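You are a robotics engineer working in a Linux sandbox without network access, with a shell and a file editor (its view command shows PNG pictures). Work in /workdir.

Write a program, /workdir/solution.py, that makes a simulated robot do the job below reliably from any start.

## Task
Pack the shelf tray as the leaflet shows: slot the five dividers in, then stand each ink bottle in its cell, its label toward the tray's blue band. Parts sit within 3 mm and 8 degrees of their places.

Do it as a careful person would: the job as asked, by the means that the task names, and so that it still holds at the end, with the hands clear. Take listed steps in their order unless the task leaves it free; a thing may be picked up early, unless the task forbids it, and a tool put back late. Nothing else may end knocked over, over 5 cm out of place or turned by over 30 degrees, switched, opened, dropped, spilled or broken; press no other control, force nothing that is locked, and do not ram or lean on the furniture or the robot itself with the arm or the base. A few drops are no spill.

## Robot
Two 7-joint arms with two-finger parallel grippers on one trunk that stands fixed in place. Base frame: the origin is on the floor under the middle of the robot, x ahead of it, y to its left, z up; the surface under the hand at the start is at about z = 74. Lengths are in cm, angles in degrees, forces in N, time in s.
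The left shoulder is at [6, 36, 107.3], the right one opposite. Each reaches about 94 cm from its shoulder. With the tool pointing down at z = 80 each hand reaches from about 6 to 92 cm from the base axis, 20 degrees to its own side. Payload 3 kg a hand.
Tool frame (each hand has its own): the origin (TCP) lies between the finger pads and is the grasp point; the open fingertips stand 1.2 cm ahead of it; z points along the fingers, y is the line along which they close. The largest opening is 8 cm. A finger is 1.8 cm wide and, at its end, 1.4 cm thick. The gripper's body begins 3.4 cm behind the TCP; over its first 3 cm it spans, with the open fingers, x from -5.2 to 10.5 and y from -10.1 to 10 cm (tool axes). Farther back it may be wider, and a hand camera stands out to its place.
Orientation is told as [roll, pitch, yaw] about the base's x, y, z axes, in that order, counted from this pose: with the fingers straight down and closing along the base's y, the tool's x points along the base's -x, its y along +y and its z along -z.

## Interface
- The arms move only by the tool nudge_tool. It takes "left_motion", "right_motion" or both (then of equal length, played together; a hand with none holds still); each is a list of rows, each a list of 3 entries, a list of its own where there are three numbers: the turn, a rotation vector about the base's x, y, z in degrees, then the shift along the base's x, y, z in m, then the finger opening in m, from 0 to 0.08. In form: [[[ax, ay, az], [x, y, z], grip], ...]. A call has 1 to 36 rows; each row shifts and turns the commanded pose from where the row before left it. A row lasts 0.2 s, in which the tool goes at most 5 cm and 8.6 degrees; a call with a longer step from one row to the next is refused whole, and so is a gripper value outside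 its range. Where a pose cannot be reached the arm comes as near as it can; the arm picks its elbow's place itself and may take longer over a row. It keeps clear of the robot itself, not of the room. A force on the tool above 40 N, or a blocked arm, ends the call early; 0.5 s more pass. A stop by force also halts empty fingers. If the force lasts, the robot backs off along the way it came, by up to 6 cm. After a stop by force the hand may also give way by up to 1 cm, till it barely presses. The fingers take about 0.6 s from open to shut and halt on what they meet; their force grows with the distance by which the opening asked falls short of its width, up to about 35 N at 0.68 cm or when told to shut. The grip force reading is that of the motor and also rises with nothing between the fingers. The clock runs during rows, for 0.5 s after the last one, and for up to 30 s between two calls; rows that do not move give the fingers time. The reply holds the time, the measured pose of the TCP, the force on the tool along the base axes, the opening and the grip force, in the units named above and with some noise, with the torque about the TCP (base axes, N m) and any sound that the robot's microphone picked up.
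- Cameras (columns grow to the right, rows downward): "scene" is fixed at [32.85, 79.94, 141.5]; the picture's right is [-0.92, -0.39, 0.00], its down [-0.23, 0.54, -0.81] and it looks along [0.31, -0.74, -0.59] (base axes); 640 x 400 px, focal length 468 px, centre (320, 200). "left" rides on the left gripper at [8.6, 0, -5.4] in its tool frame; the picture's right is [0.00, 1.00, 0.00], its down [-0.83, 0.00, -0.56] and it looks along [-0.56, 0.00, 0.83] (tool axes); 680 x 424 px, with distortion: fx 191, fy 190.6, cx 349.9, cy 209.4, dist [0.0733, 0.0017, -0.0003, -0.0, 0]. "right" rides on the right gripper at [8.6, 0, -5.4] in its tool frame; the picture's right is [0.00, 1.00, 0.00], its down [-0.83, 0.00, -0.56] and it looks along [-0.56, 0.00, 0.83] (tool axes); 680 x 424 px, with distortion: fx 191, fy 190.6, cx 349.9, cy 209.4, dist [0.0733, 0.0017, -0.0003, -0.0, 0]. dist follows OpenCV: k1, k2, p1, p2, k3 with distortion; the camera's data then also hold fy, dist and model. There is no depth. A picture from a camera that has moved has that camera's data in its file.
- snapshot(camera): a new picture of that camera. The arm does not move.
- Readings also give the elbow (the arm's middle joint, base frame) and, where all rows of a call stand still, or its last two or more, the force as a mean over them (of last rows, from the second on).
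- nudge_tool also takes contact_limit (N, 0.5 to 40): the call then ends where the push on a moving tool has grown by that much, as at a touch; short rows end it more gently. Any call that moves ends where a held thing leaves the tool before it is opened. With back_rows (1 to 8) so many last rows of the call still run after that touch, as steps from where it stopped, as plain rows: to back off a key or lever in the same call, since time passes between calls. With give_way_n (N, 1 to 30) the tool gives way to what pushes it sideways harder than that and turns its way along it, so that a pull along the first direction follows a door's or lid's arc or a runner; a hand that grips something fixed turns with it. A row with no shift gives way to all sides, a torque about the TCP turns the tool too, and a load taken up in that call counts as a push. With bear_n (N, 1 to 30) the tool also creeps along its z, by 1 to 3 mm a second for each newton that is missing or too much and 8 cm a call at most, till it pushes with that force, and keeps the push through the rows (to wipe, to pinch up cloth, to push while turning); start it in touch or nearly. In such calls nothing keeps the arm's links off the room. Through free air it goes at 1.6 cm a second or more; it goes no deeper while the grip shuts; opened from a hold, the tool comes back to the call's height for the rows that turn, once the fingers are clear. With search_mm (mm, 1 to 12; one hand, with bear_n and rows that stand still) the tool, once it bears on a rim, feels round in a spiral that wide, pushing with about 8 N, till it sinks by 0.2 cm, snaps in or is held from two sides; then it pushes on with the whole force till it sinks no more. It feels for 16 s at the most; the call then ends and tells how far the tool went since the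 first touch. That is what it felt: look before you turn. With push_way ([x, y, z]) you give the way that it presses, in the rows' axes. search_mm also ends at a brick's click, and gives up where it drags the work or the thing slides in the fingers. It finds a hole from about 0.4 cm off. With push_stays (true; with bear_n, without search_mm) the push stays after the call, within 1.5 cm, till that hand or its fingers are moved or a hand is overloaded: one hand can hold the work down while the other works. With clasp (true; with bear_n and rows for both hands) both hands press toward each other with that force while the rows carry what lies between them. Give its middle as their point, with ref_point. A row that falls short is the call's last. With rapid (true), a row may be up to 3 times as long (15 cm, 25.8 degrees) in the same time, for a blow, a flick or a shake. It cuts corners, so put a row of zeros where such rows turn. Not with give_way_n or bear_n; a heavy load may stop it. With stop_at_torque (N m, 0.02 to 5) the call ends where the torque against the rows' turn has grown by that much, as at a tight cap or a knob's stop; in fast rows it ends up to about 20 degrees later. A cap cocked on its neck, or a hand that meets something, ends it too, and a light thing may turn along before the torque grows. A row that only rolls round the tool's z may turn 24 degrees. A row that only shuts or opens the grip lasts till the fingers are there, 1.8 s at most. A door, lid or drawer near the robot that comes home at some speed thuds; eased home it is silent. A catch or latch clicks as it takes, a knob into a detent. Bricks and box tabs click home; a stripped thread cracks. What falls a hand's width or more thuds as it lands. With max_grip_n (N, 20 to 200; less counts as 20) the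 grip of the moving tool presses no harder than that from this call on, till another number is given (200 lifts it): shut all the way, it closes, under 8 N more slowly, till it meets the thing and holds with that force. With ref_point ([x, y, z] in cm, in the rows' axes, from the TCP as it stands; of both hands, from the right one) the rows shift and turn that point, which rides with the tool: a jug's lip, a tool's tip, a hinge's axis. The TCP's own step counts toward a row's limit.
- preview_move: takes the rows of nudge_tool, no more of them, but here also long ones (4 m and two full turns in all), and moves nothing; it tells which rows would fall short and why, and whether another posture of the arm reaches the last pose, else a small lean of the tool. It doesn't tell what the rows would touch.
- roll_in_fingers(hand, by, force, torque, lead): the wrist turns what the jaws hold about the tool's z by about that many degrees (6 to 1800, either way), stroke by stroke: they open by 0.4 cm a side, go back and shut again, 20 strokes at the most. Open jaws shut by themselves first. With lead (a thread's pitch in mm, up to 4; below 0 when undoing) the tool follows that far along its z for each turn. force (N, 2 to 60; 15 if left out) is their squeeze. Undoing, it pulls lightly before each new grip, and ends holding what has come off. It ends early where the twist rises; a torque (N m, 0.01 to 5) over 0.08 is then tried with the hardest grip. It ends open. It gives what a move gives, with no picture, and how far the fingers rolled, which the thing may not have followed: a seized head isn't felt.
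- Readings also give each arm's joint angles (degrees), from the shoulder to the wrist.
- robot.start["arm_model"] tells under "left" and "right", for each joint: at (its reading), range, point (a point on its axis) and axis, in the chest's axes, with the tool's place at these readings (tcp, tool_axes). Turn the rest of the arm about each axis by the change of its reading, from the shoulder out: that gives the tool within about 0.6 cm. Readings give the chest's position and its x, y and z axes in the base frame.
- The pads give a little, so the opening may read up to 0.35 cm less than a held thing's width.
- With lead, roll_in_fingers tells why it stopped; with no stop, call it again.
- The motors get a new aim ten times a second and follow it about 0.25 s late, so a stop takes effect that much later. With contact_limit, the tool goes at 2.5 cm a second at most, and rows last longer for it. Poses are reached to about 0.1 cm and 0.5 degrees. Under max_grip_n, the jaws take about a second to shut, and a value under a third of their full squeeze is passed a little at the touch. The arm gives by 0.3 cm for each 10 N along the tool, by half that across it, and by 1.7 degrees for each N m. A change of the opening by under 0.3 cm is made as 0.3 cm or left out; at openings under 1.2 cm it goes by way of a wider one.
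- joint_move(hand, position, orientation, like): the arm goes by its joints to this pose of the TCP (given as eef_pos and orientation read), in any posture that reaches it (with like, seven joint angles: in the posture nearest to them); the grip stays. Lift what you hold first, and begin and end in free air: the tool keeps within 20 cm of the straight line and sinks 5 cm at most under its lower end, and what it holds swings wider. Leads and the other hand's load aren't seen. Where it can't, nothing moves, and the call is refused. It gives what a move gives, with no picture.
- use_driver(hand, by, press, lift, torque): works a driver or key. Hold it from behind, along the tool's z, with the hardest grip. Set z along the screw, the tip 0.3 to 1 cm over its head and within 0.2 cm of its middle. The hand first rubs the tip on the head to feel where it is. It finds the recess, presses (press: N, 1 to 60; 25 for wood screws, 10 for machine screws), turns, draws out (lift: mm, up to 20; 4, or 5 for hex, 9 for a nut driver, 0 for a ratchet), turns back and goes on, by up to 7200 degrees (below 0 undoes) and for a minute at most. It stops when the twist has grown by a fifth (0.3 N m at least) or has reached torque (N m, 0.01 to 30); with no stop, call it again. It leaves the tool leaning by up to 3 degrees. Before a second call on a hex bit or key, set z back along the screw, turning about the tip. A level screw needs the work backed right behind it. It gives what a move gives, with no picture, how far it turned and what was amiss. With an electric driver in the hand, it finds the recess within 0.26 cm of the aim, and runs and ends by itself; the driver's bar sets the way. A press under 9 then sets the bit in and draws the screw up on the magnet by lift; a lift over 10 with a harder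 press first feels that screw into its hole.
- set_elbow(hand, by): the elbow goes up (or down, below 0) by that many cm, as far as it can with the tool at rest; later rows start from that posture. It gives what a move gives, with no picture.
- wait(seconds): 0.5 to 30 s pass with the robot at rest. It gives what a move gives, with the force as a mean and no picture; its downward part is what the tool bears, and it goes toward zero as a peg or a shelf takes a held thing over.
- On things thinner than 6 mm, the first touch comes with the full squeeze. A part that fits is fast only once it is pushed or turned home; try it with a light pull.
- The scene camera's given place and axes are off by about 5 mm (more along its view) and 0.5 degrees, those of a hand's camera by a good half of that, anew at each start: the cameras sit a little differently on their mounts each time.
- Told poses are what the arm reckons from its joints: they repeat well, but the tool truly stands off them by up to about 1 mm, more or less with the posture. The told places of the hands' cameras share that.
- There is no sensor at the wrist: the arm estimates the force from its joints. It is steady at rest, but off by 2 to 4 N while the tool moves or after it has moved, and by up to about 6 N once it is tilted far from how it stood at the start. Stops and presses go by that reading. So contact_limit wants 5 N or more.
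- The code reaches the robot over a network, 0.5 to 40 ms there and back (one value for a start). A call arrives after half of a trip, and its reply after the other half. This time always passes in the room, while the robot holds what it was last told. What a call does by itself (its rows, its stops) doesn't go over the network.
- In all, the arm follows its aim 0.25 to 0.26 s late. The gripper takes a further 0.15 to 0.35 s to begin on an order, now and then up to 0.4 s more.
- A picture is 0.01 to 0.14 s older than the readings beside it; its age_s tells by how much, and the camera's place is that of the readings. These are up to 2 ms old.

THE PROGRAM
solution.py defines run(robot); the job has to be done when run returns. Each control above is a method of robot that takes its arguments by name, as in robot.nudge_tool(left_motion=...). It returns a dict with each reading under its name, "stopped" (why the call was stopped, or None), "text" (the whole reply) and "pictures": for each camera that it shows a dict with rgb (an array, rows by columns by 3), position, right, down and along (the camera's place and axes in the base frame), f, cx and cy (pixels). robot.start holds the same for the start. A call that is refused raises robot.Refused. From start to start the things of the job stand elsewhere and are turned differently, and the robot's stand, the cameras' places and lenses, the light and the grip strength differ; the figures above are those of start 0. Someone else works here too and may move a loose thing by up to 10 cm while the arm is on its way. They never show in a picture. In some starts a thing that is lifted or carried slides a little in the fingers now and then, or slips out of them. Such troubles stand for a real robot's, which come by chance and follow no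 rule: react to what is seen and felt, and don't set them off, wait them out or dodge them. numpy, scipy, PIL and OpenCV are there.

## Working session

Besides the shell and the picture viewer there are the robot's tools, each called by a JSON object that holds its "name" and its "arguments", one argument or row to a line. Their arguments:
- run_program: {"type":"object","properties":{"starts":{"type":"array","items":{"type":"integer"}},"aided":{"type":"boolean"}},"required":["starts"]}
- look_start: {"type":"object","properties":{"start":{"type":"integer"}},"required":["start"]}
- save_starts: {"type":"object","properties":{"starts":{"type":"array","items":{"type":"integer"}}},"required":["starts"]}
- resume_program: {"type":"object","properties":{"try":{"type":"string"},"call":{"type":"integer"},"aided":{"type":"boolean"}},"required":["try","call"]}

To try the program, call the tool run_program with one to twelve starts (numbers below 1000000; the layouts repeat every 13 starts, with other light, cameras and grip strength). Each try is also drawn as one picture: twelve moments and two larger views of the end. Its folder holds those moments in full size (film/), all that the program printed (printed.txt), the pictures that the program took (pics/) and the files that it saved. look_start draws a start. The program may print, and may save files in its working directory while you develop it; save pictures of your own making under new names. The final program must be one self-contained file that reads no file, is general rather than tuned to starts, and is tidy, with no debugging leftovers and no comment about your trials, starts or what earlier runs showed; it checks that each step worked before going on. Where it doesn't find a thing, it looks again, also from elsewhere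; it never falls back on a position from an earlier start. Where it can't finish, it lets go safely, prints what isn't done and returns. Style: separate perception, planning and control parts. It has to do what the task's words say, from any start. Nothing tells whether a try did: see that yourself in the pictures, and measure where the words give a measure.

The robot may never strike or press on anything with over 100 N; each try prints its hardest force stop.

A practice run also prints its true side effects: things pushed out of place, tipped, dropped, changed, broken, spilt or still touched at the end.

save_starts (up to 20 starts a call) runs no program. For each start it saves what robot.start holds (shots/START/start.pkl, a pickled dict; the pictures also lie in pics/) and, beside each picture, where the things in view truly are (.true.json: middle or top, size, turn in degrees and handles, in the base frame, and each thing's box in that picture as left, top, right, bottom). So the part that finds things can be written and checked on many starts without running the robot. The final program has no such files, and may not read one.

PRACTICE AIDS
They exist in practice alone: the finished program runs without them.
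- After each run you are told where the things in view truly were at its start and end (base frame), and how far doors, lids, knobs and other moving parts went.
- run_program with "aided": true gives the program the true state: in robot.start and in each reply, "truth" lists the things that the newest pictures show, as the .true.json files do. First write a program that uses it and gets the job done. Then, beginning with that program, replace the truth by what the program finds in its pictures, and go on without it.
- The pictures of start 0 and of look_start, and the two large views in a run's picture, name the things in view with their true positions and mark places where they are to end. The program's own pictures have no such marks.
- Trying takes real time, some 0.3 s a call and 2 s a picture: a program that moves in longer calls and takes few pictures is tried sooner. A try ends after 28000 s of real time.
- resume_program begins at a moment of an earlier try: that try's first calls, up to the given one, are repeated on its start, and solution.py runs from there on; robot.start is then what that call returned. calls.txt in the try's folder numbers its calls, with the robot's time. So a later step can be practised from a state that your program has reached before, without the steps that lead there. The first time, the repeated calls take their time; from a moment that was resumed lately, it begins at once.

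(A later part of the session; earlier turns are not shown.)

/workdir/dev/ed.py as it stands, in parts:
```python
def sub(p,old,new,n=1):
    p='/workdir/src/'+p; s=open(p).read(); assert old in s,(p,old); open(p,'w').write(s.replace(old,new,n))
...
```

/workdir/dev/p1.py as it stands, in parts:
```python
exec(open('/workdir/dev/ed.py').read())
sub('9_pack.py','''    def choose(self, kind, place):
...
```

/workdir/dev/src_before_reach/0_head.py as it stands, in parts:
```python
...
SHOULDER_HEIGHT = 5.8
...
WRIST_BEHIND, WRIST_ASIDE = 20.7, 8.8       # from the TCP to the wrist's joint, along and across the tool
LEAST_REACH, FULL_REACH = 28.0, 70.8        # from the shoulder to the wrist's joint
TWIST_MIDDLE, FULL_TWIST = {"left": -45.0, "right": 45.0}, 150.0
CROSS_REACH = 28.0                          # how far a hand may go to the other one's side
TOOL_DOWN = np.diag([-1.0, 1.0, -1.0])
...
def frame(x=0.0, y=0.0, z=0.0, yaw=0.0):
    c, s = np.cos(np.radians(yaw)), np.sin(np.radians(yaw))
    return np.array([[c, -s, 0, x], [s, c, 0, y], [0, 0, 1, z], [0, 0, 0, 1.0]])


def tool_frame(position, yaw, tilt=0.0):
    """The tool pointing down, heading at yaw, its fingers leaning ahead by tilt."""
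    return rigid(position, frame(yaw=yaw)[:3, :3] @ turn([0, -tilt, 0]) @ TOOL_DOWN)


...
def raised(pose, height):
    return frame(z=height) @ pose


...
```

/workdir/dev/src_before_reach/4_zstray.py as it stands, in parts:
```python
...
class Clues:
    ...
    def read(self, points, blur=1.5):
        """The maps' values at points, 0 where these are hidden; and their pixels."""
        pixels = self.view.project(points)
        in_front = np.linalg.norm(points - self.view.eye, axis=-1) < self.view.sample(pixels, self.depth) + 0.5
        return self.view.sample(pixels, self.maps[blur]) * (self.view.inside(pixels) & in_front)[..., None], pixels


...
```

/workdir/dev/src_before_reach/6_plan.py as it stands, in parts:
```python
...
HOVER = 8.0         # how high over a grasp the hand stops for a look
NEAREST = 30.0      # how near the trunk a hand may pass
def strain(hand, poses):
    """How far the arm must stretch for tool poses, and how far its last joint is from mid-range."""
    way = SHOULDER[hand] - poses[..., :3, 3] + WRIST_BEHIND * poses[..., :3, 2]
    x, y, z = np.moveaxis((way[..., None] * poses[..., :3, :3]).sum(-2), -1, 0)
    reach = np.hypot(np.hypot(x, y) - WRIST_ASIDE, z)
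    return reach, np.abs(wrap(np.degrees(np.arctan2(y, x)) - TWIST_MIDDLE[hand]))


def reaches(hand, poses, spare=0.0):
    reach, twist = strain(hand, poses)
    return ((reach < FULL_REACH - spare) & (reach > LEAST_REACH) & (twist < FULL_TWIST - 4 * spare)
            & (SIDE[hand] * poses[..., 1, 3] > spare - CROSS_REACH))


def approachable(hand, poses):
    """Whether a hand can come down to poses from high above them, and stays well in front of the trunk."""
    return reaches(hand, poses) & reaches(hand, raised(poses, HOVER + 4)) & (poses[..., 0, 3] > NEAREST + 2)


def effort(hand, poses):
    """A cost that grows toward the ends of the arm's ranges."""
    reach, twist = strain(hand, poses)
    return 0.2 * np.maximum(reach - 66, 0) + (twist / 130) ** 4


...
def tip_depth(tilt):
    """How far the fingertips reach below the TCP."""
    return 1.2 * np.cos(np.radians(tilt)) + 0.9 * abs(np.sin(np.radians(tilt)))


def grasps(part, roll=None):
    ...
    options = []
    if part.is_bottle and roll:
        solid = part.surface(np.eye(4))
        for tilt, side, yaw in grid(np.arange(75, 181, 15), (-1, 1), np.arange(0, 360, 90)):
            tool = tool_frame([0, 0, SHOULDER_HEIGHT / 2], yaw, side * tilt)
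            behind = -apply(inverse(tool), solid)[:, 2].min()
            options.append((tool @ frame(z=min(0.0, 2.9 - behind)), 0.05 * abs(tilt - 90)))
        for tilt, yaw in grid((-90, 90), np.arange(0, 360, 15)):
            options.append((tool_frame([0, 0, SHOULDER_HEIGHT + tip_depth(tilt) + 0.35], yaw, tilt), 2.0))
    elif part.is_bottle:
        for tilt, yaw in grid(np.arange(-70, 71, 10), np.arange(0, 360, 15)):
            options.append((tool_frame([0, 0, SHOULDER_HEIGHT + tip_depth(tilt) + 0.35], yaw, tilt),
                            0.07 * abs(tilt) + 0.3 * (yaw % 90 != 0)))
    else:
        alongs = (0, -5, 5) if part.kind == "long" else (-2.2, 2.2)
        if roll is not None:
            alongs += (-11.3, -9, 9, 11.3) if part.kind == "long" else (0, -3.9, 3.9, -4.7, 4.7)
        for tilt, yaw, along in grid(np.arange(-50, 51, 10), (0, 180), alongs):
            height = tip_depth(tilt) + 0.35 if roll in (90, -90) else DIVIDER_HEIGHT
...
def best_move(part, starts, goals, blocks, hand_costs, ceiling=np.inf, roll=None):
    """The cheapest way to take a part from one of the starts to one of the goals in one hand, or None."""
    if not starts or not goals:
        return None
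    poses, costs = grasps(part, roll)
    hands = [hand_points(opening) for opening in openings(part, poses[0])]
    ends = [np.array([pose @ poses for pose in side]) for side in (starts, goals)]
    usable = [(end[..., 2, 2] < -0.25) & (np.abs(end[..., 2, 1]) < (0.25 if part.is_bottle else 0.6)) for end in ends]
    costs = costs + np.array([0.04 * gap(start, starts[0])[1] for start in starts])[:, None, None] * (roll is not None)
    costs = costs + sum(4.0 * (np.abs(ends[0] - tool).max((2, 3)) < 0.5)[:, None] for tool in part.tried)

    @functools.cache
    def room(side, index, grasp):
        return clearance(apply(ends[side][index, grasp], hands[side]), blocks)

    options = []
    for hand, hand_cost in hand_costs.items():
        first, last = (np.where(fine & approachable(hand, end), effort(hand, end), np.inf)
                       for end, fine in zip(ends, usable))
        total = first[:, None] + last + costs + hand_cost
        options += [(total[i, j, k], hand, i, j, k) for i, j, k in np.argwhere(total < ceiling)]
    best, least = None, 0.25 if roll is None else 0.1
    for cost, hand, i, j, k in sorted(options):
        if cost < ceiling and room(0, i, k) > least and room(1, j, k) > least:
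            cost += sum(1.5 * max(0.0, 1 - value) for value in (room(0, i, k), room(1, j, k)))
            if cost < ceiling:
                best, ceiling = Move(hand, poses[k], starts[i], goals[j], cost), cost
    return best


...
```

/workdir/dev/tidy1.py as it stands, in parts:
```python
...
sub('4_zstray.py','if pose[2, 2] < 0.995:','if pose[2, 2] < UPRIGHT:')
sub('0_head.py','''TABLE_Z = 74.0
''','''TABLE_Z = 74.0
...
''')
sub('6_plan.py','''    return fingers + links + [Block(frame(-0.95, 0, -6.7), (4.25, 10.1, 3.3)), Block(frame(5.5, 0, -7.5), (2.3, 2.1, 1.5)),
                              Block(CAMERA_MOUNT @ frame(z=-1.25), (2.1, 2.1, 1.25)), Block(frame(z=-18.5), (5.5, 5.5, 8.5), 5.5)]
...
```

{"name": "run_program", "arguments": {
  "starts": [4],
  "aided": true
}}

```text
start 4: the program ran to its end; ended at 146 s after 79 calls; force stops 0; side effects: none; picture: runs/036_start4/film.png
truly, at the start (base frame, cm): shelf tray middle [55.5, 13.1, 76.0], turned 99.0 degrees; long divider middle [83.2, 49.0, 76.6], turned -61.0 degrees; short divider middle [71.3, 51.0, 76.6], turned 29.0 degrees; short divider middle [73.9, 46.2, 76.6], turned 29.0 degrees; short divider middle [76.6, 41.4, 76.6], turned 29.0 degrees; short divider middle [79.2, 36.6, 76.6], turned 29.0 degrees; red ink bottle middle [88.8, -14.5, 77.9], turned 160.0 degrees; red ink bottle middle [81.2, -5.7, 77.9], turned -3.0 degrees; orange ink bottle middle [73.7, 25.8, 77.9], turned 3.0 degrees; orange ink bottle middle [58.9, -15.2, 77.9], turned 97.0 degrees; green ink bottle middle [84.5, 20.7, 77.9], turned 145.0 degrees; green ink bottle middle [72.0, -19.7, 77.9], turned -171.0 degrees; blue ink bottle middle [77.1, 8.8, 77.9], turned -179.0 degrees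; blue ink bottle middle [69.1, -30.8, 77.9], turned 63.0 degrees; purple ink bottle middle [81.3, -13.8, 77.9], turned 143.0 degrees; purple ink bottle middle [60.9, -7.1, 77.9], turned 72.0 degrees
truly, at the end (base frame, cm): shelf tray middle [55.5, 13.1, 76.0], turned 99.0 degrees; long divider middle [83.2, 49.0, 76.6], turned -61.0 degrees; short divider middle [71.3, 51.0, 76.6], turned 29.0 degrees; short divider middle [73.9, 46.2, 76.6], turned 29.0 degrees; short divider middle [76.6, 41.4, 76.6], turned 29.0 degrees; short divider middle [79.2, 36.6, 76.6], turned 29.0 degrees; red ink bottle middle [88.8, -14.5, 77.9], turned 160.0 degrees; red ink bottle middle [81.2, -5.7, 77.9], turned -3.0 degrees; orange ink bottle middle [73.7, 25.8, 77.9], turned 3.0 degrees; orange ink bottle middle [58.9, -15.2, 77.9], turned 97.0 degrees; green ink bottle middle [84.5, 20.7, 77.9], turned 145.0 degrees; green ink bottle middle [72.0, -19.7, 77.9], turned -171.0 degrees; blue ink bottle middle [77.1, 8.8, 77.9], turned -179.0 degrees; blue ink bottle middle [69.1, -30.8, 77.9], turned 63.0 degrees; purple ink bottle middle [81.3, -13.8, 77.9], turned 143.0 degrees; purple ink bottle middle [60.9, -7.1, 77.9], turned 72.0 degrees
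.8, 49.8, 58.3, -29.3, 10.5, -22.4]
  want 70.50 got 70.45 miss 0.17 cm 0.2 deg [-18.6, 74.9, 50.8, 48.5, -28.3, 14.8, -25.6]
  want 71.00 got 70.99 miss 0.11 cm 0.2 deg [-16.5, 76.8, 51.3, 43.6, -27.6, 17.0, -27.3]
  want 71.30 got 71.33 miss 0.11 cm 0.2 deg [-14.9, 78.2, 51.7, 39.8, -27.0, 18.6, -28.5]
  want 71.50 got 71.51 miss 0.06 cm 0.2 deg [-14.0, 79.1, 51.9, 37.8, -26.7, 19.4, -29.2]
  want 71.70 got 71.72 miss 0.05 cm 0.3 deg [-12.0, 80.7, 52.3, 33.3, -25.9, 21.3, -30.7]
  want 71.85 got 71.84 miss 0.10 cm 0.3 deg [-9.7, 82.2, 51.9, 28.5, -25.0, 23.0, -31.5]
  want 72.20 got 71.92 miss 0.28 cm 0.3 deg [-8.4, 82.8, 51.1, 26.3, -23.4, 23.7, -32.5]
  back (np.float64(0.12936436328976916), np.float64(0.4024118536826474)) [-37.1, 43.2, 41.6, 106.9, -35.0, -14.5, -3.8]
left -20 60 0 twist 45.0
  want 69.00 got 69.02 miss 0.02 cm 0.3 deg [42.2, 69.0, -39.5, 51.1, 78.0, 13.7, -43.0]
  want 70.50 got 70.47 miss 0.05 cm 0.3 deg [39.3, 74.7, -43.0, 42.0, 73.2, 16.4, -33.6]
  want 71.00 got 70.97 miss 0.04 cm 0.3 deg [37.7, 77.1, -44.5, 37.7, 71.2, 17.6, -29.6]
  want 71.30 got 71.29 miss 0.06 cm 0.4 deg [36.3, 79.0, -45.7, 34.2, 69.6, 18.5, -26.5]
  want 71.50 got 71.53 miss 0.04 cm 0.2 deg [34.7, 81.2, -47.5, 30.1, 67.3, 19.5, -21.8]
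  want 71.70 got 71.69 miss 0.06 cm 0.2 deg [31.4, 84.5, -49.9, 22.7, 64.3, 21.5, -15.7]
  want 71.85 got 71.71 miss 0.14 cm 0.2 deg [30.8, 83.4, -44.4, 23.4, 58.6, 20.4, -15.4]
  want 72.20 got 71.87 miss 0.34 cm 0.2 deg [25.5, 79.0, -17.9, 26.4, 25.4, 15.9, -8.2]
  back (np.float64(0.22676988589663183), np.float64(0.3162277298936426)) [2.4, 35.9, 27.5, 107.1, 30.7, -24.9, -39.4]
left -20 50 180 twist 135.0
  want 69.00 got 69.09 miss 0.18 cm 0.2 deg [-0.1, 63.9, 35.3, 54.8, -54.7, 21.7, -153.5]
  want 70.50 got 70.56 miss 0.16 cm 0.2 deg [2.8, 69.2, 36.9, 45.1, -52.3, 25.2, -158.9]
  want 71.00 got 71.07 miss 0.11 cm 0.3 deg [4.3, 71.5, 37.6, 40.6, -51.2, 26.8, -161.2]
  want 71.30 got 71.32 miss 0.09 cm 0.2 deg [5.5, 73.2, 38.0, 37.3, -50.4, 27.9, -162.9]
  want 71.50 got 71.57 miss 0.12 cm 0.3 deg [6.8, 74.9, 38.5, 33.6, -49.4, 29.2, -164.8]
  want 71.70 got 71.74 miss 0.08 cm 0.2 deg [8.5, 77.1, 38.7, 29.2, -48.4, 30.3, -167.1]
  want 71.85 got 71.82 miss 0.07 cm 0.2 deg [10.6, 78.5, 36.7, 25.0, -44.3, 31.8, -169.8]
  want 72.20 got 71.85 miss 0.38 cm 0.1 deg [12.7, 77.2, 27.0, 25.5, -33.2, 30.3, -171.7]
  back (np.float64(0.06441929857566484), np.float64(0.3949636393333297)) [12.4, 30.6, 1.1, 102.7, -54.9, -5.4, -129.8]
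```

```bash
cd /workdir && cat > dev/p2.py <<'E'
exec(open('/workdir/dev/ed.py').read())
sub('0_head.py','''LEAST_REACH, FULL_REACH = 28.0, 70.8        # from the shoulder to the wrist's joint
''','''LEAST_REACH, FULL_REACH = 28.0, 70.8        # from the shoulder to the wrist's joint
UTMOST_REACH = 71.8                         # the same with the arm all but straight, only to fetch a far part
''')
sub('6_plan.py','''def reaches(hand, poses, spare=0.0):
    reach, twist = strain(hand, poses)
    return ((reach < FULL_REACH - spare) &''','''def reaches(hand, poses, spare=0.0, most=FULL_REACH):
    reach, twist = strain(hand, poses)
    return ((reach < most - spare) &''')
sub('6_plan.py','def approachable(hand, poses):','def approachable(hand, poses, most=FULL_REACH):')
sub('6_plan.py','''    return reaches(hand, poses) & reaches(hand, raised(poses, HOVER + 4)) & (poses[..., 0, 3] > NEAREST + 2)''',
'''    return reaches(hand, poses, 0, most) & reaches(hand, raised(poses, HOVER + 4)) & (poses[..., 0, 3] > NEAREST + 2)''')
sub('6_plan.py','return 0.2 * np.maximum(reach - 66, 0) + (twist / 130) ** 4','return 0.2 * np.maximum(reach - 66, 0) + 6 * (reach > FULL_REACH) + (twist / 130) ** 4')
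sub('6_plan.py','''            options.append((tool_frame([0, 0, SHOULDER_HEIGHT + tip_depth(tilt) + 0.35], yaw, tilt),
                            0.07 * abs(tilt) + 0.3 * (yaw % 90 != 0)))
''','''            for short in (0, 0.5, 1.0) if abs(tilt) == 50 else (0,):     # the fingertips alone reach a little farther
                tool = tool_frame([-np.sign(tilt) * short, 0, SHOULDER_HEIGHT + tip_depth(tilt) + 0.35], 0, tilt)
                options.append((frame(yaw=yaw) @ tool, 0.07 * abs(tilt) + 0.3 * (yaw % 90 != 0) + 14 * short))
''')
sub('6_plan.py','''        first, last = (np.where(fine & approachable(hand, end), effort(hand, end), np.inf)
                       for end, fine in zip(ends, usable))
''','''        first, last = (np.where(fine & approachable(hand, end, most), effort(hand, end), np.inf)
                       for end, fine, most in zip(ends, usable, (UTMOST_REACH, FULL_REACH)))
''')
E
python dev/p2.py && OMP_NUM_THREADS=1 timeout 570 python dev/mc2.py; cat dev/h_label.py
```

```text
1302 ok 0.9869431643625192 free 0.9877112135176651 bare 0.9877112135176651
031_start191 97.3 -28.6 h 91.6 (False, True, True)
031_start184 97.9 -32.7 h 91.9 (False, False, False)
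031_start184 97.2 -23.7 h 92.0 (False, False, False)
031_start191 97.9 -29.8 h 92.1 (False, False, False)
031_start187 98.1 -32.3 h 92.2 (False, False, False)
031_start190 96.9 -19.3 h 92.4 (False, False, False)
031_start184 98.5 -33.9 h 92.5 (False, False, False)
031_start185 95.9 -12.6 h 92.9 (False, False, False)
031_start185 96.1 13.3 h 92.9 (False, False, False)
031_start190 98.4 -21.8 h 93.5 (False, False, False)
031_start185 92.8 0.9 h 93.7 (False, False, False)
029_start181 98.3 -19.8 h 93.7 (False, False, False)
031_start185 95.8 -7.4 h 94.3 (False, False, False)
031_start183 100.3 -33.0 h 94.3 (False, False, False)
031_start185 96.0 6.3 h 94.8 (False, False, False)
029_start181 99.8 -22.4 h 94.8 (False, False, False)
031_start183 101.8 -35.5 h 95.8 (False, False, False)
farthest ok [np.float64(91.21766709218818), np.float64(91.28474389449306), np.float64(91.33362121784414), np.float64(91.35967077873234), np.float64(91.51713269457099)]

# dev: misread two labels on purpose (one in each row)
_choose, _weigh, _pack = Packer.choose, World.weigh_label, Handler.pack
WRONG = {('green', 2.5): 90, ('orange', -2.5): 180}
FROZEN = []
def _c(self, kind, place):
    key = (kind, float(place[1, 3]))
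    if key in WRONG:
        by = WRONG.pop(key)
        for p in self.world.at_hand(kind):
            p.pose = p.pose @ frame(yaw=by); FROZEN.append((p, by))
    return _choose(self, kind, place)
def _w(self, part, view):
    if not any(part is p for p, _ in FROZEN): _weigh(self, part, view)
def _p(self, place):
    part = self.arm.part
    _pack(self, place)
    for p, by in FROZEN:
        if p is not part: p.pose = p.pose @ frame(yaw=-by)
    FROZEN.clear()
Packer.choose, World.weigh_label, Handler.pack = _c, _w, _p
```

```bash
cd /workdir && ls -la . src dev && cat mk.sh && wc -l src/*.py && cat dev/h_reach.py dev/h_label.py dev/tail.py
```

```text
.:
total 184
drwxr-xr-x   9 agent agent   4096 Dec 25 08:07 .
drwxr-xr-x  22 root  root    4096 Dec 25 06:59 ..
drwxr-xr-x   5 agent agent   4096 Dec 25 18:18 dev
-rw-r--r--   1 agent agent    731 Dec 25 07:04 lay.py
-rwxr-xr-x   1 agent agent    143 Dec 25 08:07 mk.sh
drwxr-xr-x   2 agent agent   4096 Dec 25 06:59 pics
drwxr-xr-x 188 agent agent   4096 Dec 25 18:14 runs
drwxr-xr-x  15 agent agent   4096 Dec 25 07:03 shots
-rw-r--r--   1 agent agent 142020 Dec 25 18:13 solution.py
drwxr-xr-x   2 agent agent   4096 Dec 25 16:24 src
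drwxr-xr-x   3 agent agent   4096 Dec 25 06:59 start0
drwxr-xr-x   2 agent agent   4096 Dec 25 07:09 v

dev:
total 1844
drwxr-xr-x 5 agent agent   4096 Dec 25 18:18 .
drwxr-xr-x 9 agent agent   4096 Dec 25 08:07 ..
-rw-r--r-- 1 agent agent   1844 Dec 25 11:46 D.py
-rw-r--r-- 1 agent agent   1441 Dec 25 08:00 P.py
-rw-r--r-- 1 agent agent   1546 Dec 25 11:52 a.log
-rw-r--r-- 1 agent agent  12357 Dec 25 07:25 aided1.py
-rw-r--r-- 1 agent agent   1549 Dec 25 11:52 b.log
-rw-r--r-- 1 agent agent   1791 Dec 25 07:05 base.py
-rw-r--r-- 1 agent agent 111509 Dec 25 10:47 baseline1.py
-rw-r--r-- 1 agent agent   1842 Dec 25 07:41 cal.pkl
-rw-r--r-- 1 agent agent   4810 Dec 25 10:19 cases.pkl
-rw-r--r-- 1 agent agent   2417 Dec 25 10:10 drop.py
-rw-r--r-- 1 agent agent   2094 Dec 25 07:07 e1.py
-rw-r--r-- 1 agent agent    648 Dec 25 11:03 e2.py
-rw-r--r-- 1 agent agent   4781 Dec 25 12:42 e3.py
-rw-r--r-- 1 agent agent   4163 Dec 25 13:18 e4.py
-rw-r--r-- 1 agent agent   2864 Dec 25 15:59 e_lab.py
-rw-r--r-- 1 agent agent   1252 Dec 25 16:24 e_lab2.py
-rw-r--r-- 1 agent agent   1152 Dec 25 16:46 e_lab3.py
-rw-r--r-- 1 agent agent    484 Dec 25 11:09 ed.py
-rw-r--r-- 1 agent agent    717 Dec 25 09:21 ev.py
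-rw-r--r-- 1 agent agent    106 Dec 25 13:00 f_bot.py
-rw-r--r-- 1 agent agent     90 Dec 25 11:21 f_div.py
-rw-r--r-- 1 agent agent   1460 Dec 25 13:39 f_lay.py
-rw-r--r-- 1 agent agent     18 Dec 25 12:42 f_reach.py
-rw-r--r-- 1 agent agent 140316 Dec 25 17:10 final_candidate.py
-rw-r--r-- 1 agent agent   1296 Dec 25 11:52 force.py
-rw-r--r-- 1 agent agent   5228 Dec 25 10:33 found.pkl
-rw-r--r-- 1 agent agent    451 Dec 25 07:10 g1.py
-rw-r--r-- 1 agent agent    786 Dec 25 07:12 g2.py
-rw-r--r-- 1 agent agent   1081 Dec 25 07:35 g3.py
-rw-r--r-- 1 agent agent   1767 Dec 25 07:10 geo.py
-rw-r--r-- 1 agent agent  10980 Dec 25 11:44 grips.pkl
-rw-r--r-- 1 agent agent    783 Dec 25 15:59 h_label.py
-rw-r--r-- 1 agent agent   1151 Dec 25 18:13 h_reach.py
-rw-r--r-- 1 agent agent   2652 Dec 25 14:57 lab1.py
-rw-r--r-- 1 agent agent    782 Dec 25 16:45 lab10.py
-rw-r--r-- 1 agent agent    850 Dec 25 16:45 lab11.py
-rw-r--r-- 1 agent agent   1603 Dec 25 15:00 lab2.py
-rw-r--r-- 1 agent agent    929 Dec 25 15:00 lab3.py
-rw-r--r-- 1 agent agent   1629 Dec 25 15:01 lab4.py
-rw-r--r-- 1 agent agent 323819 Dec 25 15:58 lab5.pkl
-rw-r--r-- 1 agent agent   1360 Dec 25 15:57 lab5.py
-rw-r--r-- 1 agent agent    887 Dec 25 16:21 lab6.py
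-rw-r--r-- 1 agent agent 726948 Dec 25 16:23 lab7.pkl
-rw-r--r-- 1 agent agent   1368 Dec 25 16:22 lab7.py
-rw-r--r-- 1 agent agent   1457 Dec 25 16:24 lab8.py
-rw-r--r-- 1 agent agent    889 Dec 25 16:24 lab9.py
-rw-r--r-- 1 agent agent   1206 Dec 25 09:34 lint.py
-rw-r--r-- 1 agent agent    681 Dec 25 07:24 logs.py
-rw-r--r-- 1 agent agent    687 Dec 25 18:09 mc.py
-rw-r--r-- 1 agent agent   1683 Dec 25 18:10 mc2.py
-rw-r--r-- 1 agent agent   1212 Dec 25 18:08 mv.py
-rw-r--r-- 1 agent agent   2073 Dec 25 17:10 off1.py
-rw-r--r-- 1 agent agent   6324 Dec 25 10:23 old_stray.py
-rw-r--r-- 1 agent agent   1763 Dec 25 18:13 p1.py
-rw-r--r-- 1 agent agent   2073 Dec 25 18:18 p2.py
-rwxr-xr-x 1 agent agent    294 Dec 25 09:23 pl.sh
-rw-r--r-- 1 agent agent   2552 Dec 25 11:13 poses_a.pkl
-rw-r--r-- 1 agent agent   2552 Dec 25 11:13 poses_b.pkl
-rw-r--r-- 1 agent agent   2586 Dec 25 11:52 poses_c.pkl
-rw-r--r-- 1 agent agent   2552 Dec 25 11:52 poses_d.pkl
-rw-r--r-- 1 agent agent   1218 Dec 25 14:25 r1.py
-rw-r--r-- 1 agent agent   1099 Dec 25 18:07 r211.py
-rw-r--r-- 1 agent agent    984 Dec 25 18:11 r219.py
-rw-r--r-- 1 agent agent    780 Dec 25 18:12 r219b.py
-rw-r--r-- 1 agent agent   1427 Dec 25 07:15 reach.py
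-rw-r--r-- 1 agent agent    811 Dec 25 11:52 sc.py
-rw-r--r-- 1 agent agent   1817 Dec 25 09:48 score.py
drwxr-xr-x 2 agent agent   4096 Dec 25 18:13 src_before_reach
drwxr-xr-x 2 agent agent   4096 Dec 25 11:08 src_before_recovery
drwxr-xr-x 2 agent agent   4096 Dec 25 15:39 src_before_tidy
-rw-r--r-- 1 agent agent    620 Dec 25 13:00 st.py
-rw-r--r-- 1 agent agent    754 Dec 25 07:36 t1.py
-rw-r--r-- 1 agent agent   1232 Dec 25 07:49 t10.py
-rw-r--r-- 1 agent agent    480 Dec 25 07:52 t11.py
-rw-r--r-- 1 agent agent   1287 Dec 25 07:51 t12.py
-rw-r--r-- 1 agent agent    310 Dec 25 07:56 t13.py
-rw-r--r-- 1 agent agent   1689 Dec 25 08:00 t14.py
-rw-r--r-- 1 agent agent    728 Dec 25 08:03 t15.py
-rw-r--r-- 1 agent agent    646 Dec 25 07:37 t2.py
-rw-r--r-- 1 agent agent    903 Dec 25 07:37 t3.py
-rw-r--r-- 1 agent agent   1931 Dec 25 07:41 t4.py
-rw-r--r-- 1 agent agent   1717 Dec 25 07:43 t5.py
-rw-r--r-- 1 agent agent   1878 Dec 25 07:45 t6.py
-rw-r--r-- 1 agent agent    536 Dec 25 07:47 t7.py
-rw-r--r-- 1 agent agent   1051 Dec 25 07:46 t8.py
-rw-r--r-- 1 agent agent   1483 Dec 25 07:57 t9.py
-rw-r--r-- 1 agent agent   3016 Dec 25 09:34 tail.py
-rw-r--r-- 1 agent agent  12685 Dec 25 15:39 tidy1.py
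-rw-r--r-- 1 agent agent    446 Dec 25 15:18 tr.py
-rw-r--r-- 1 agent agent    514 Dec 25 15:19 tr2.py
-rw-r--r-- 1 agent agent    903 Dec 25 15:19 tr3.py
-rw-r--r-- 1 agent agent    341 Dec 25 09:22 u1.py
-rw-r--r-- 1 agent agent   1070 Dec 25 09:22 u2.py
-rw-r--r-- 1 agent agent    320 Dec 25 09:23 u3.py
-rw-r--r-- 1 agent agent    572 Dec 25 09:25 u4.py
-rw-r--r-- 1 agent agent    600 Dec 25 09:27 u5.py
-rw-r--r-- 1 agent agent   1198 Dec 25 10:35 u6.py
-rw-r--r-- 1 agent agent   1072 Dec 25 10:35 u7.py
-rw-r--r-- 1 agent agent    869 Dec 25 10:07 w1.py
-rw-r--r-- 1 agent agent    696 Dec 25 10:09 w2.py
-rw-r--r-- 1 agent agent   1152 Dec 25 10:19 w3.py
-rw-r--r-- 1 agent agent   1618 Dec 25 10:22 w4.py
-rw-r--r-- 1 agent agent   2453 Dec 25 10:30 w5.py
-rw-r--r-- 1 agent agent    539 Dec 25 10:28 w6.py
-rw-r--r-- 1 agent agent   1257 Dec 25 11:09 w7.py
-rw-r--r-- 1 agent agent   1368 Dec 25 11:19 w8.py
-rw-r--r-- 1 agent agent    401 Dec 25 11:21 w9.py
-rw-r--r-- 1 agent agent   1055 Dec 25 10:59 x1.py
-rw-r--r-- 1 agent agent   1776 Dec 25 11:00 x2.py
-rw-r--r-- 1 agent agent   1099 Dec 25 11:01 x3.py
-rw-r--r-- 1 agent agent   1058 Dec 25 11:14 x4.py
-rw-r--r-- 1 agent agent    348 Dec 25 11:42 y1.py
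-rw-r--r-- 1 agent agent    721 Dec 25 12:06 y2.py
-rw-r--r-- 1 agent agent   1934 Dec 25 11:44 y3.py
-rw-r--r-- 1 agent agent   1827 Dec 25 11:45 y4.py
-rw-r--r-- 1 agent agent   1310 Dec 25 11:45 y5.py
-rw-r--r-- 1 agent agent    403 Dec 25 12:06 y6.py
-rw-r--r-- 1 agent agent    363 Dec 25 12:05 y7.py
-rw-r--r-- 1 agent agent    758 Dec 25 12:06 y8.py
-rw-r--r-- 1 agent agent   1019 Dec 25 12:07 y9.py
-rw-r--r-- 1 agent agent    876 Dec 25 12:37 z1.py
-rw-r--r-- 1 agent agent    815 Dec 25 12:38 z2.py
-rw-r--r-- 1 agent agent    647 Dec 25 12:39 z3.py
-rw-r--r-- 1 agent agent    415 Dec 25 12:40 z4.py
-rw-r--r-- 1 agent agent    455 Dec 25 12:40 z5.py
-rw-r--r-- 1 agent agent    953 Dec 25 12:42 z6.py
-rw-r--r-- 1 agent agent    270 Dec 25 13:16 z7.py
-rw-r--r-- 1 agent agent   1134 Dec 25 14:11 z8.py
-rw-r--r-- 1 agent agent    889 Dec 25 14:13 z9.py

src:
total 168
drwxr-xr-x 2 agent agent  4096 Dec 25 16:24 .
drwxr-xr-x 9 agent agent  4096 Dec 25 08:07 ..
-rw-r--r-- 1 agent agent  4597 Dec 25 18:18 0_head.py
-rw-r--r-- 1 agent agent  8299 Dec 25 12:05 1_view.py
-rw-r--r-- 1 agent agent  8670 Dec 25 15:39 2_card.py
-rw-r--r-- 1 agent agent 12670 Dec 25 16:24 3_bottle.py
-rw-r--r-- 1 agent agent  8024 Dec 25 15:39 4_table.py
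-rw-r--r-- 1 agent agent 14892 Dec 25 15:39 4_zstray.py
-rw-r--r-- 1 agent agent 18043 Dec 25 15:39 5_world.py
-rw-r--r-- 1 agent agent 24082 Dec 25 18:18 6_plan.py
-rw-r--r-- 1 agent agent  5368 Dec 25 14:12 7_control.py
-rw-r--r-- 1 agent agent 12072 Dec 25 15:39 8_job.py
-rw-r--r-- 1 agent agent 24539 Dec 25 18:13 9_pack.py
#!/bin/bash
cd /workdir; cat src/[0-9]*.py "$@" > solution.py; python -c "import ast;ast.parse(open('solution.py').read())"; wc -l solution.py
   129 src/0_head.py
   192 src/1_view.py
   178 src/2_card.py
   239 src/3_bottle.py
   160 src/4_table.py
   257 src/4_zstray.py
   350 src/5_world.py
   448 src/6_plan.py
   125 src/7_control.py
   263 src/8_job.py
   510 src/9_pack.py
  2851 total


def run(robot):
    p = Packer(robot)
    for hand, heading, tilt, yaw_off in (("right", 5, 60, 0), ("right", 5, 60, 20), ("left", -20, 60, 0), ("left", -20, 50, 180)):
        arm = p.use(hand)
        d = frame(yaw=heading)[:3, 0]
        def at(r):
            t = -tilt if yaw_off == 180 else tilt
            return tool_frame([*(SHOULDER[hand] + r * d)[:2], 101], heading + yaw_off, t)
        rs = np.arange(70, 97, 0.02); need = np.array([strain(hand, at(r))[0] for r in rs])
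        print(hand, heading, tilt, yaw_off, 'twist', strain(hand, at(80))[1])
        try:
            p.fly(arm, at(76), floor=20)
            for want in (69, 70.5, 71.0, 71.3, 71.5, 71.7, 71.85, 72.2):
                goal = at(rs[np.abs(need - want).argmin()])
                t0 = robot.wait(seconds=0.5)["clock"]
                arm.glide(goal, step=0.5)
                print('  want %.2f got %.2f miss %.2f cm %.1f deg' % (want, strain(hand, arm.pose)[0], *gap(goal, arm.pose)), arm.joints)
            arm.glide(at(76), step=1.0)
            print('  back', gap(at(76), arm.pose), arm.joints)
        except Setback as s:
            print('  setback', s)

# dev: misread two labels on purpose (one in each row)
_choose, _weigh, _pack = Packer.choose, World.weigh_label, Handler.pack
WRONG = {('green', 2.5): 90, ('orange', -2.5): 180}
FROZEN = []
def _c(self, kind, place):
    key = (kind, float(place[1, 3]))
    if key in WRONG:
        by = WRONG.pop(key)
        for p in self.world.at_hand(kind):
            p.pose = p.pose @ frame(yaw=by); FROZEN.append((p, by))
    return _choose(self, kind, place)
def _w(self, part, view):
    if not any(part is p for p, _ in FROZEN): _weigh(self, part, view)
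def _p(self, place):
    part = self.arm.part
    _pack(self, place)
    for p, by in FROZEN:
        if p is not part: p.pose = p.pose @ frame(yaw=-by)
    FROZEN.clear()
Packer.choose, World.weigh_label, Handler.pack = _c, _w, _p


# ---------------------------------------------------------------- development only
import pickle, time, traceback
_run = run
LOG = []
CUR = {}
def _stack(): return '>'.join(f.name for f in traceback.extract_stack()[:-2] if f.name not in ('work', 'fill_all', 'fill', 'attempt', 'advance', 'go_to_see', 'views_round') and any(f.name in vars(c) for c in (Packer, Handler, Scout)))
def _state():
    p = CUR.get('p')
    if p is None: return None
    w = p.world
    return dict(tray=w.tray, rack=w.rack, fixed=[(b.pose, b.half) for b in w.fixed], tray_missing=w.tray_missing, parts=[dict(copy.deepcopy(vars(x))) for x in w.parts],
                mounts={h: a.mount.error.copy() for h, a in p.arms.items()}, hand=p.arm.hand, hold=None if p.arm.hold is None else p.arm.hold.pose)
class Proxy:
    def __init__(s, r): s.r = r; s.start = r.start; s.Refused = r.Refused; s.n = 0; s.clock = 0; s.truth = {}
    def __getattr__(s, name):
        def call(**kw):
            st = _stack()
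            if s.n >= MAX_CALLS or CUR['p'].setbacks > MAX_SETBACKS: raise RuntimeError('dev cutoff')
            if HOOK: kw = HOOK(s, name, kw, st) or kw
            r = getattr(s.r, name)(**kw); s.n += 1
            e = dict(kind=name, tag=st, n=s.n, truth=r.get('truth'), state=_state())
            if name == 'snapshot':
                h = kw['camera']; p = dict(r['pictures'][h]); p['png'] = cv2.imencode('.png', p.pop('rgb'))[1]
                e.update(kind='snap', hand=h, pic=p, opening=CUR['p'].arms[h].opening, pose=CUR['p'].arms[h].pose)
                print(f"{s.n:4d} {s.clock:6.1f} snap {h[0]} {st}")
            else:
                e.update(rep={k: v for k, v in r.items() if k not in ('pictures', 'truth')}, args=kw); s.clock = r.get('clock', s.clock)
                for h in HANDS:
                    if h + '_motion' in kw or kw.get('hand') == h:
                        print(f"{s.n:4d} {s.clock:6.1f} {name[:5]} {h[0]} {st} n{len(kw.get(h + '_motion', []))} p{r[h + '_eef_pos']} o{r[h + '_orientation']} F{r[h + '_wrist_force']} g{r[h + '_opening']} j{[round(q) for q in r[h + '_joint angles'][:3]]} {(r['stopped'] or '')[:70]}")
            LOG.append(e)
            return r
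        return call
HOOK = None
MAX_CALLS, MAX_SETBACKS = 480, 6
_init = Packer.__init__
def _i(self, robot): CUR['p'] = self; _init(self, robot)
Packer.__init__ = _i
def run(robot):
    t0 = time.process_time()
    for h in HANDS:
        if h not in robot.start.get('pictures', {}): continue
        p = dict(robot.start['pictures'][h]); p['png'] = cv2.imencode('.png', p.pop('rgb'))[1]
        LOG.append(dict(kind='snap', tag='start', n=0, hand=h, pic=p, opening=8, truth=robot.start.get('truth'), state=None, pose=None))
    try: _run(Proxy(robot))
    except Exception: print('CRASH', traceback.format_exc())
    finally:
        LOG.append(dict(kind='end', tag='end', n=-1, truth=None, state=_state()))
        pickle.dump(LOG, open('log.pkl', 'wb'))
    print('cpu %.0f' % (time.process_time() - t0)); print(' ' * 3000)
```

```bash
cd /workdir && diff -ru dev/src_before_reach src; ls dev/src_before_reach
```

```text
diff -ru dev/src_before_reach/0_head.py src/0_head.py
--- dev/src_before_reach/0_head.py	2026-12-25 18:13:42.552336812 +0000
+++ src/0_head.py	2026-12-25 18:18:23.464796522 +0000
@@ -46,6 +46,7 @@
 SHOULDER = {"left": np.array([6.0, 36.0, 107.3]), "right": np.array([6.0, -36.0, 107.3])}
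 WRIST_BEHIND, WRIST_ASIDE = 20.7, 8.8       # from the TCP to the wrist's joint, along and across the tool
 LEAST_REACH, FULL_REACH = 28.0, 70.8        # from the shoulder to the wrist's joint
+UTMOST_REACH = 71.8                         # the same with the arm all but straight, only to fetch a far part
 TWIST_MIDDLE, FULL_TWIST = {"left": -45.0, "right": 45.0}, 150.0
 CROSS_REACH = 28.0                          # how far a hand may go to the other one's side
 TOOL_DOWN = np.diag([-1.0, 1.0, -1.0])
diff -ru dev/src_before_reach/6_plan.py src/6_plan.py
--- dev/src_before_reach/6_plan.py	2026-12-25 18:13:42.552180690 +0000
+++ src/6_plan.py	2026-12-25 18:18:23.465744886 +0000
@@ -16,21 +16,21 @@
     return reach, np.abs(wrap(np.degrees(np.arctan2(y, x)) - TWIST_MIDDLE[hand]))
 
 
-def reaches(hand, poses, spare=0.0):
+def reaches(hand, poses, spare=0.0, most=FULL_REACH):
     reach, twist = strain(hand, poses)
-    return ((reach < FULL_REACH - spare) & (reach > LEAST_REACH) & (twist < FULL_TWIST - 4 * spare)
+    return ((reach < most - spare) & (reach > LEAST_REACH) & (twist < FULL_TWIST - 4 * spare)
             & (SIDE[hand] * poses[..., 1, 3] > spare - CROSS_REACH))
 
 
-def approachable(hand, poses):
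+def approachable(hand, poses, most=FULL_REACH):
     """Whether a hand can come down to poses from high above them, and stays well in front of the trunk."""
-    return reaches(hand, poses) & reaches(hand, raised(poses, HOVER + 4)) & (poses[..., 0, 3] > NEAREST + 2)
+    return reaches(hand, poses, 0, most) & reaches(hand, raised(poses, HOVER + 4)) & (poses[..., 0, 3] > NEAREST + 2)
 
 
 def effort(hand, poses):
     """A cost that grows toward the ends of the arm's ranges."""
     reach, twist = strain(hand, poses)
-    return 0.2 * np.maximum(reach - 66, 0) + (twist / 130) ** 4
+    return 0.2 * np.maximum(reach - 66, 0) + 6 * (reach > FULL_REACH) + (twist / 130) ** 4
 
 
 def natural_posture(hand, pose):
@@ -212,8 +212,9 @@
             options.append((tool_frame([0, 0, SHOULDER_HEIGHT + tip_depth(tilt) + 0.35], yaw, tilt), 2.0))
     elif part.is_bottle:
         for tilt, yaw in grid(np.arange(-70, 71, 10), np.arange(0, 360, 15)):
-            options.append((tool_frame([0, 0, SHOULDER_HEIGHT + tip_depth(tilt) + 0.35], yaw, tilt),
-                            0.07 * abs(tilt) + 0.3 * (yaw % 90 != 0)))
+            for short in (0, 0.5, 1.0) if abs(tilt) == 50 else (0,):     # the fingertips alone reach a little farther
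+                tool = tool_frame([-np.sign(tilt) * short, 0, SHOULDER_HEIGHT + tip_depth(tilt) + 0.35], 0, tilt)
+                options.append((frame(yaw=yaw) @ tool, 0.07 * abs(tilt) + 0.3 * (yaw % 90 != 0) + 14 * short))
     else:
         alongs = (0, -5, 5) if part.kind == "long" else (-2.2, 2.2)
         if roll is not None:
@@ -245,8 +246,8 @@
 
     options = []
     for hand, hand_cost in hand_costs.items():
-        first, last = (np.where(fine & approachable(hand, end), effort(hand, end), np.inf)
-                       for end, fine in zip(ends, usable))
+        first, last = (np.where(fine & approachable(hand, end, most), effort(hand, end), np.inf)
+                       for end, fine, most in zip(ends, usable, (UTMOST_REACH, FULL_REACH)))
         total = first[:, None] + last + costs + hand_cost
         options += [(total[i, j, k], hand, i, j, k) for i, j, k in np.argwhere(total < ceiling)]
     best, least = None, 0.25 if roll is None else 0.1
diff -ru dev/src_before_reach/9_pack.py src/9_pack.py
--- dev/src_before_reach/9_pack.py	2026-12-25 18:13:42.552300455 +0000
+++ src/9_pack.py	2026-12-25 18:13:42.569897496 +0000
@@ -301,14 +301,14 @@
         super().__init__(robot)
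         self.setbacks = 0
 
-    def choose(self, kind, place):
+    def choose(self, kind, place, without=()):
         """The part to go into a place, its move, and the pose in the tray that the move ends in, if it does."""
         world = self.world
         places = [place] if kind in COLOURS else [place, place @ frame(yaw=180)]
         goals = [world.tray @ pose for pose in places]
         options = []
         for part in world.at_hand(kind):
-            blocks, doubt = world.blocks(part), 2.0 * part.failures
+            blocks, doubt = world.blocks(part, *without), 2.0 * part.failures
             known = part.is_labelled or not part.is_bottle
             move = best_move(part, [part.pose], goals, blocks, self.hand_costs()) if known else None
             if move:
@@ -342,14 +342,26 @@
                 and distance(part) < 13]
         return sorted(near, key=lambda part: distance(part) + 6 * (not part.is_loose))
 
+    def hindrances(self, kind, place):
+        """The bottles that have to go before a place can be filled; none if it wouldn't help to move any."""
+        parts = self.world.at_hand(kind)
+        bottles = self.neighbours([self.world.tray @ place] + [part.pose for part in parts], parts)
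+        if self.choose(kind, place, without=bottles) is None:
+            return []
+        for bottle in bottles[::-1]:
+            others = [other for other in bottles if other is not bottle]
+            if self.choose(kind, place, without=others):
+                bottles = others
+        return bottles
+
     def make_room(self, kind, place):
         """Moves the tray or a bottle that stands in the way of filling a place."""
-        world, parts = self.world, self.world.at_hand(kind)
-        tools = place @ grasps(parts[0])[0]
+        world = self.world
+        tools = place @ grasps(world.at_hand(kind)[0])[0]
         move = tray_shift(world, self.hand_costs(), lambda tray: within_reach(tray @ tools))
         if move:
             self.slide_tray(move)
-        elif not self.move_away(self.neighbours([world.tray @ place] + [part.pose for part in parts], parts)):
+        elif not self.move_away(self.hindrances(kind, place)):
             raise GiveUp(f"no {kind} part can be brought to its place")
 
     def pick_up_divider(self, part):
0_head.py
1_view.py
2_card.py
3_bottle.py
4_table.py
4_zstray.py
5_world.py
6_plan.py
7_control.py
8_job.py
9_pack.py
```

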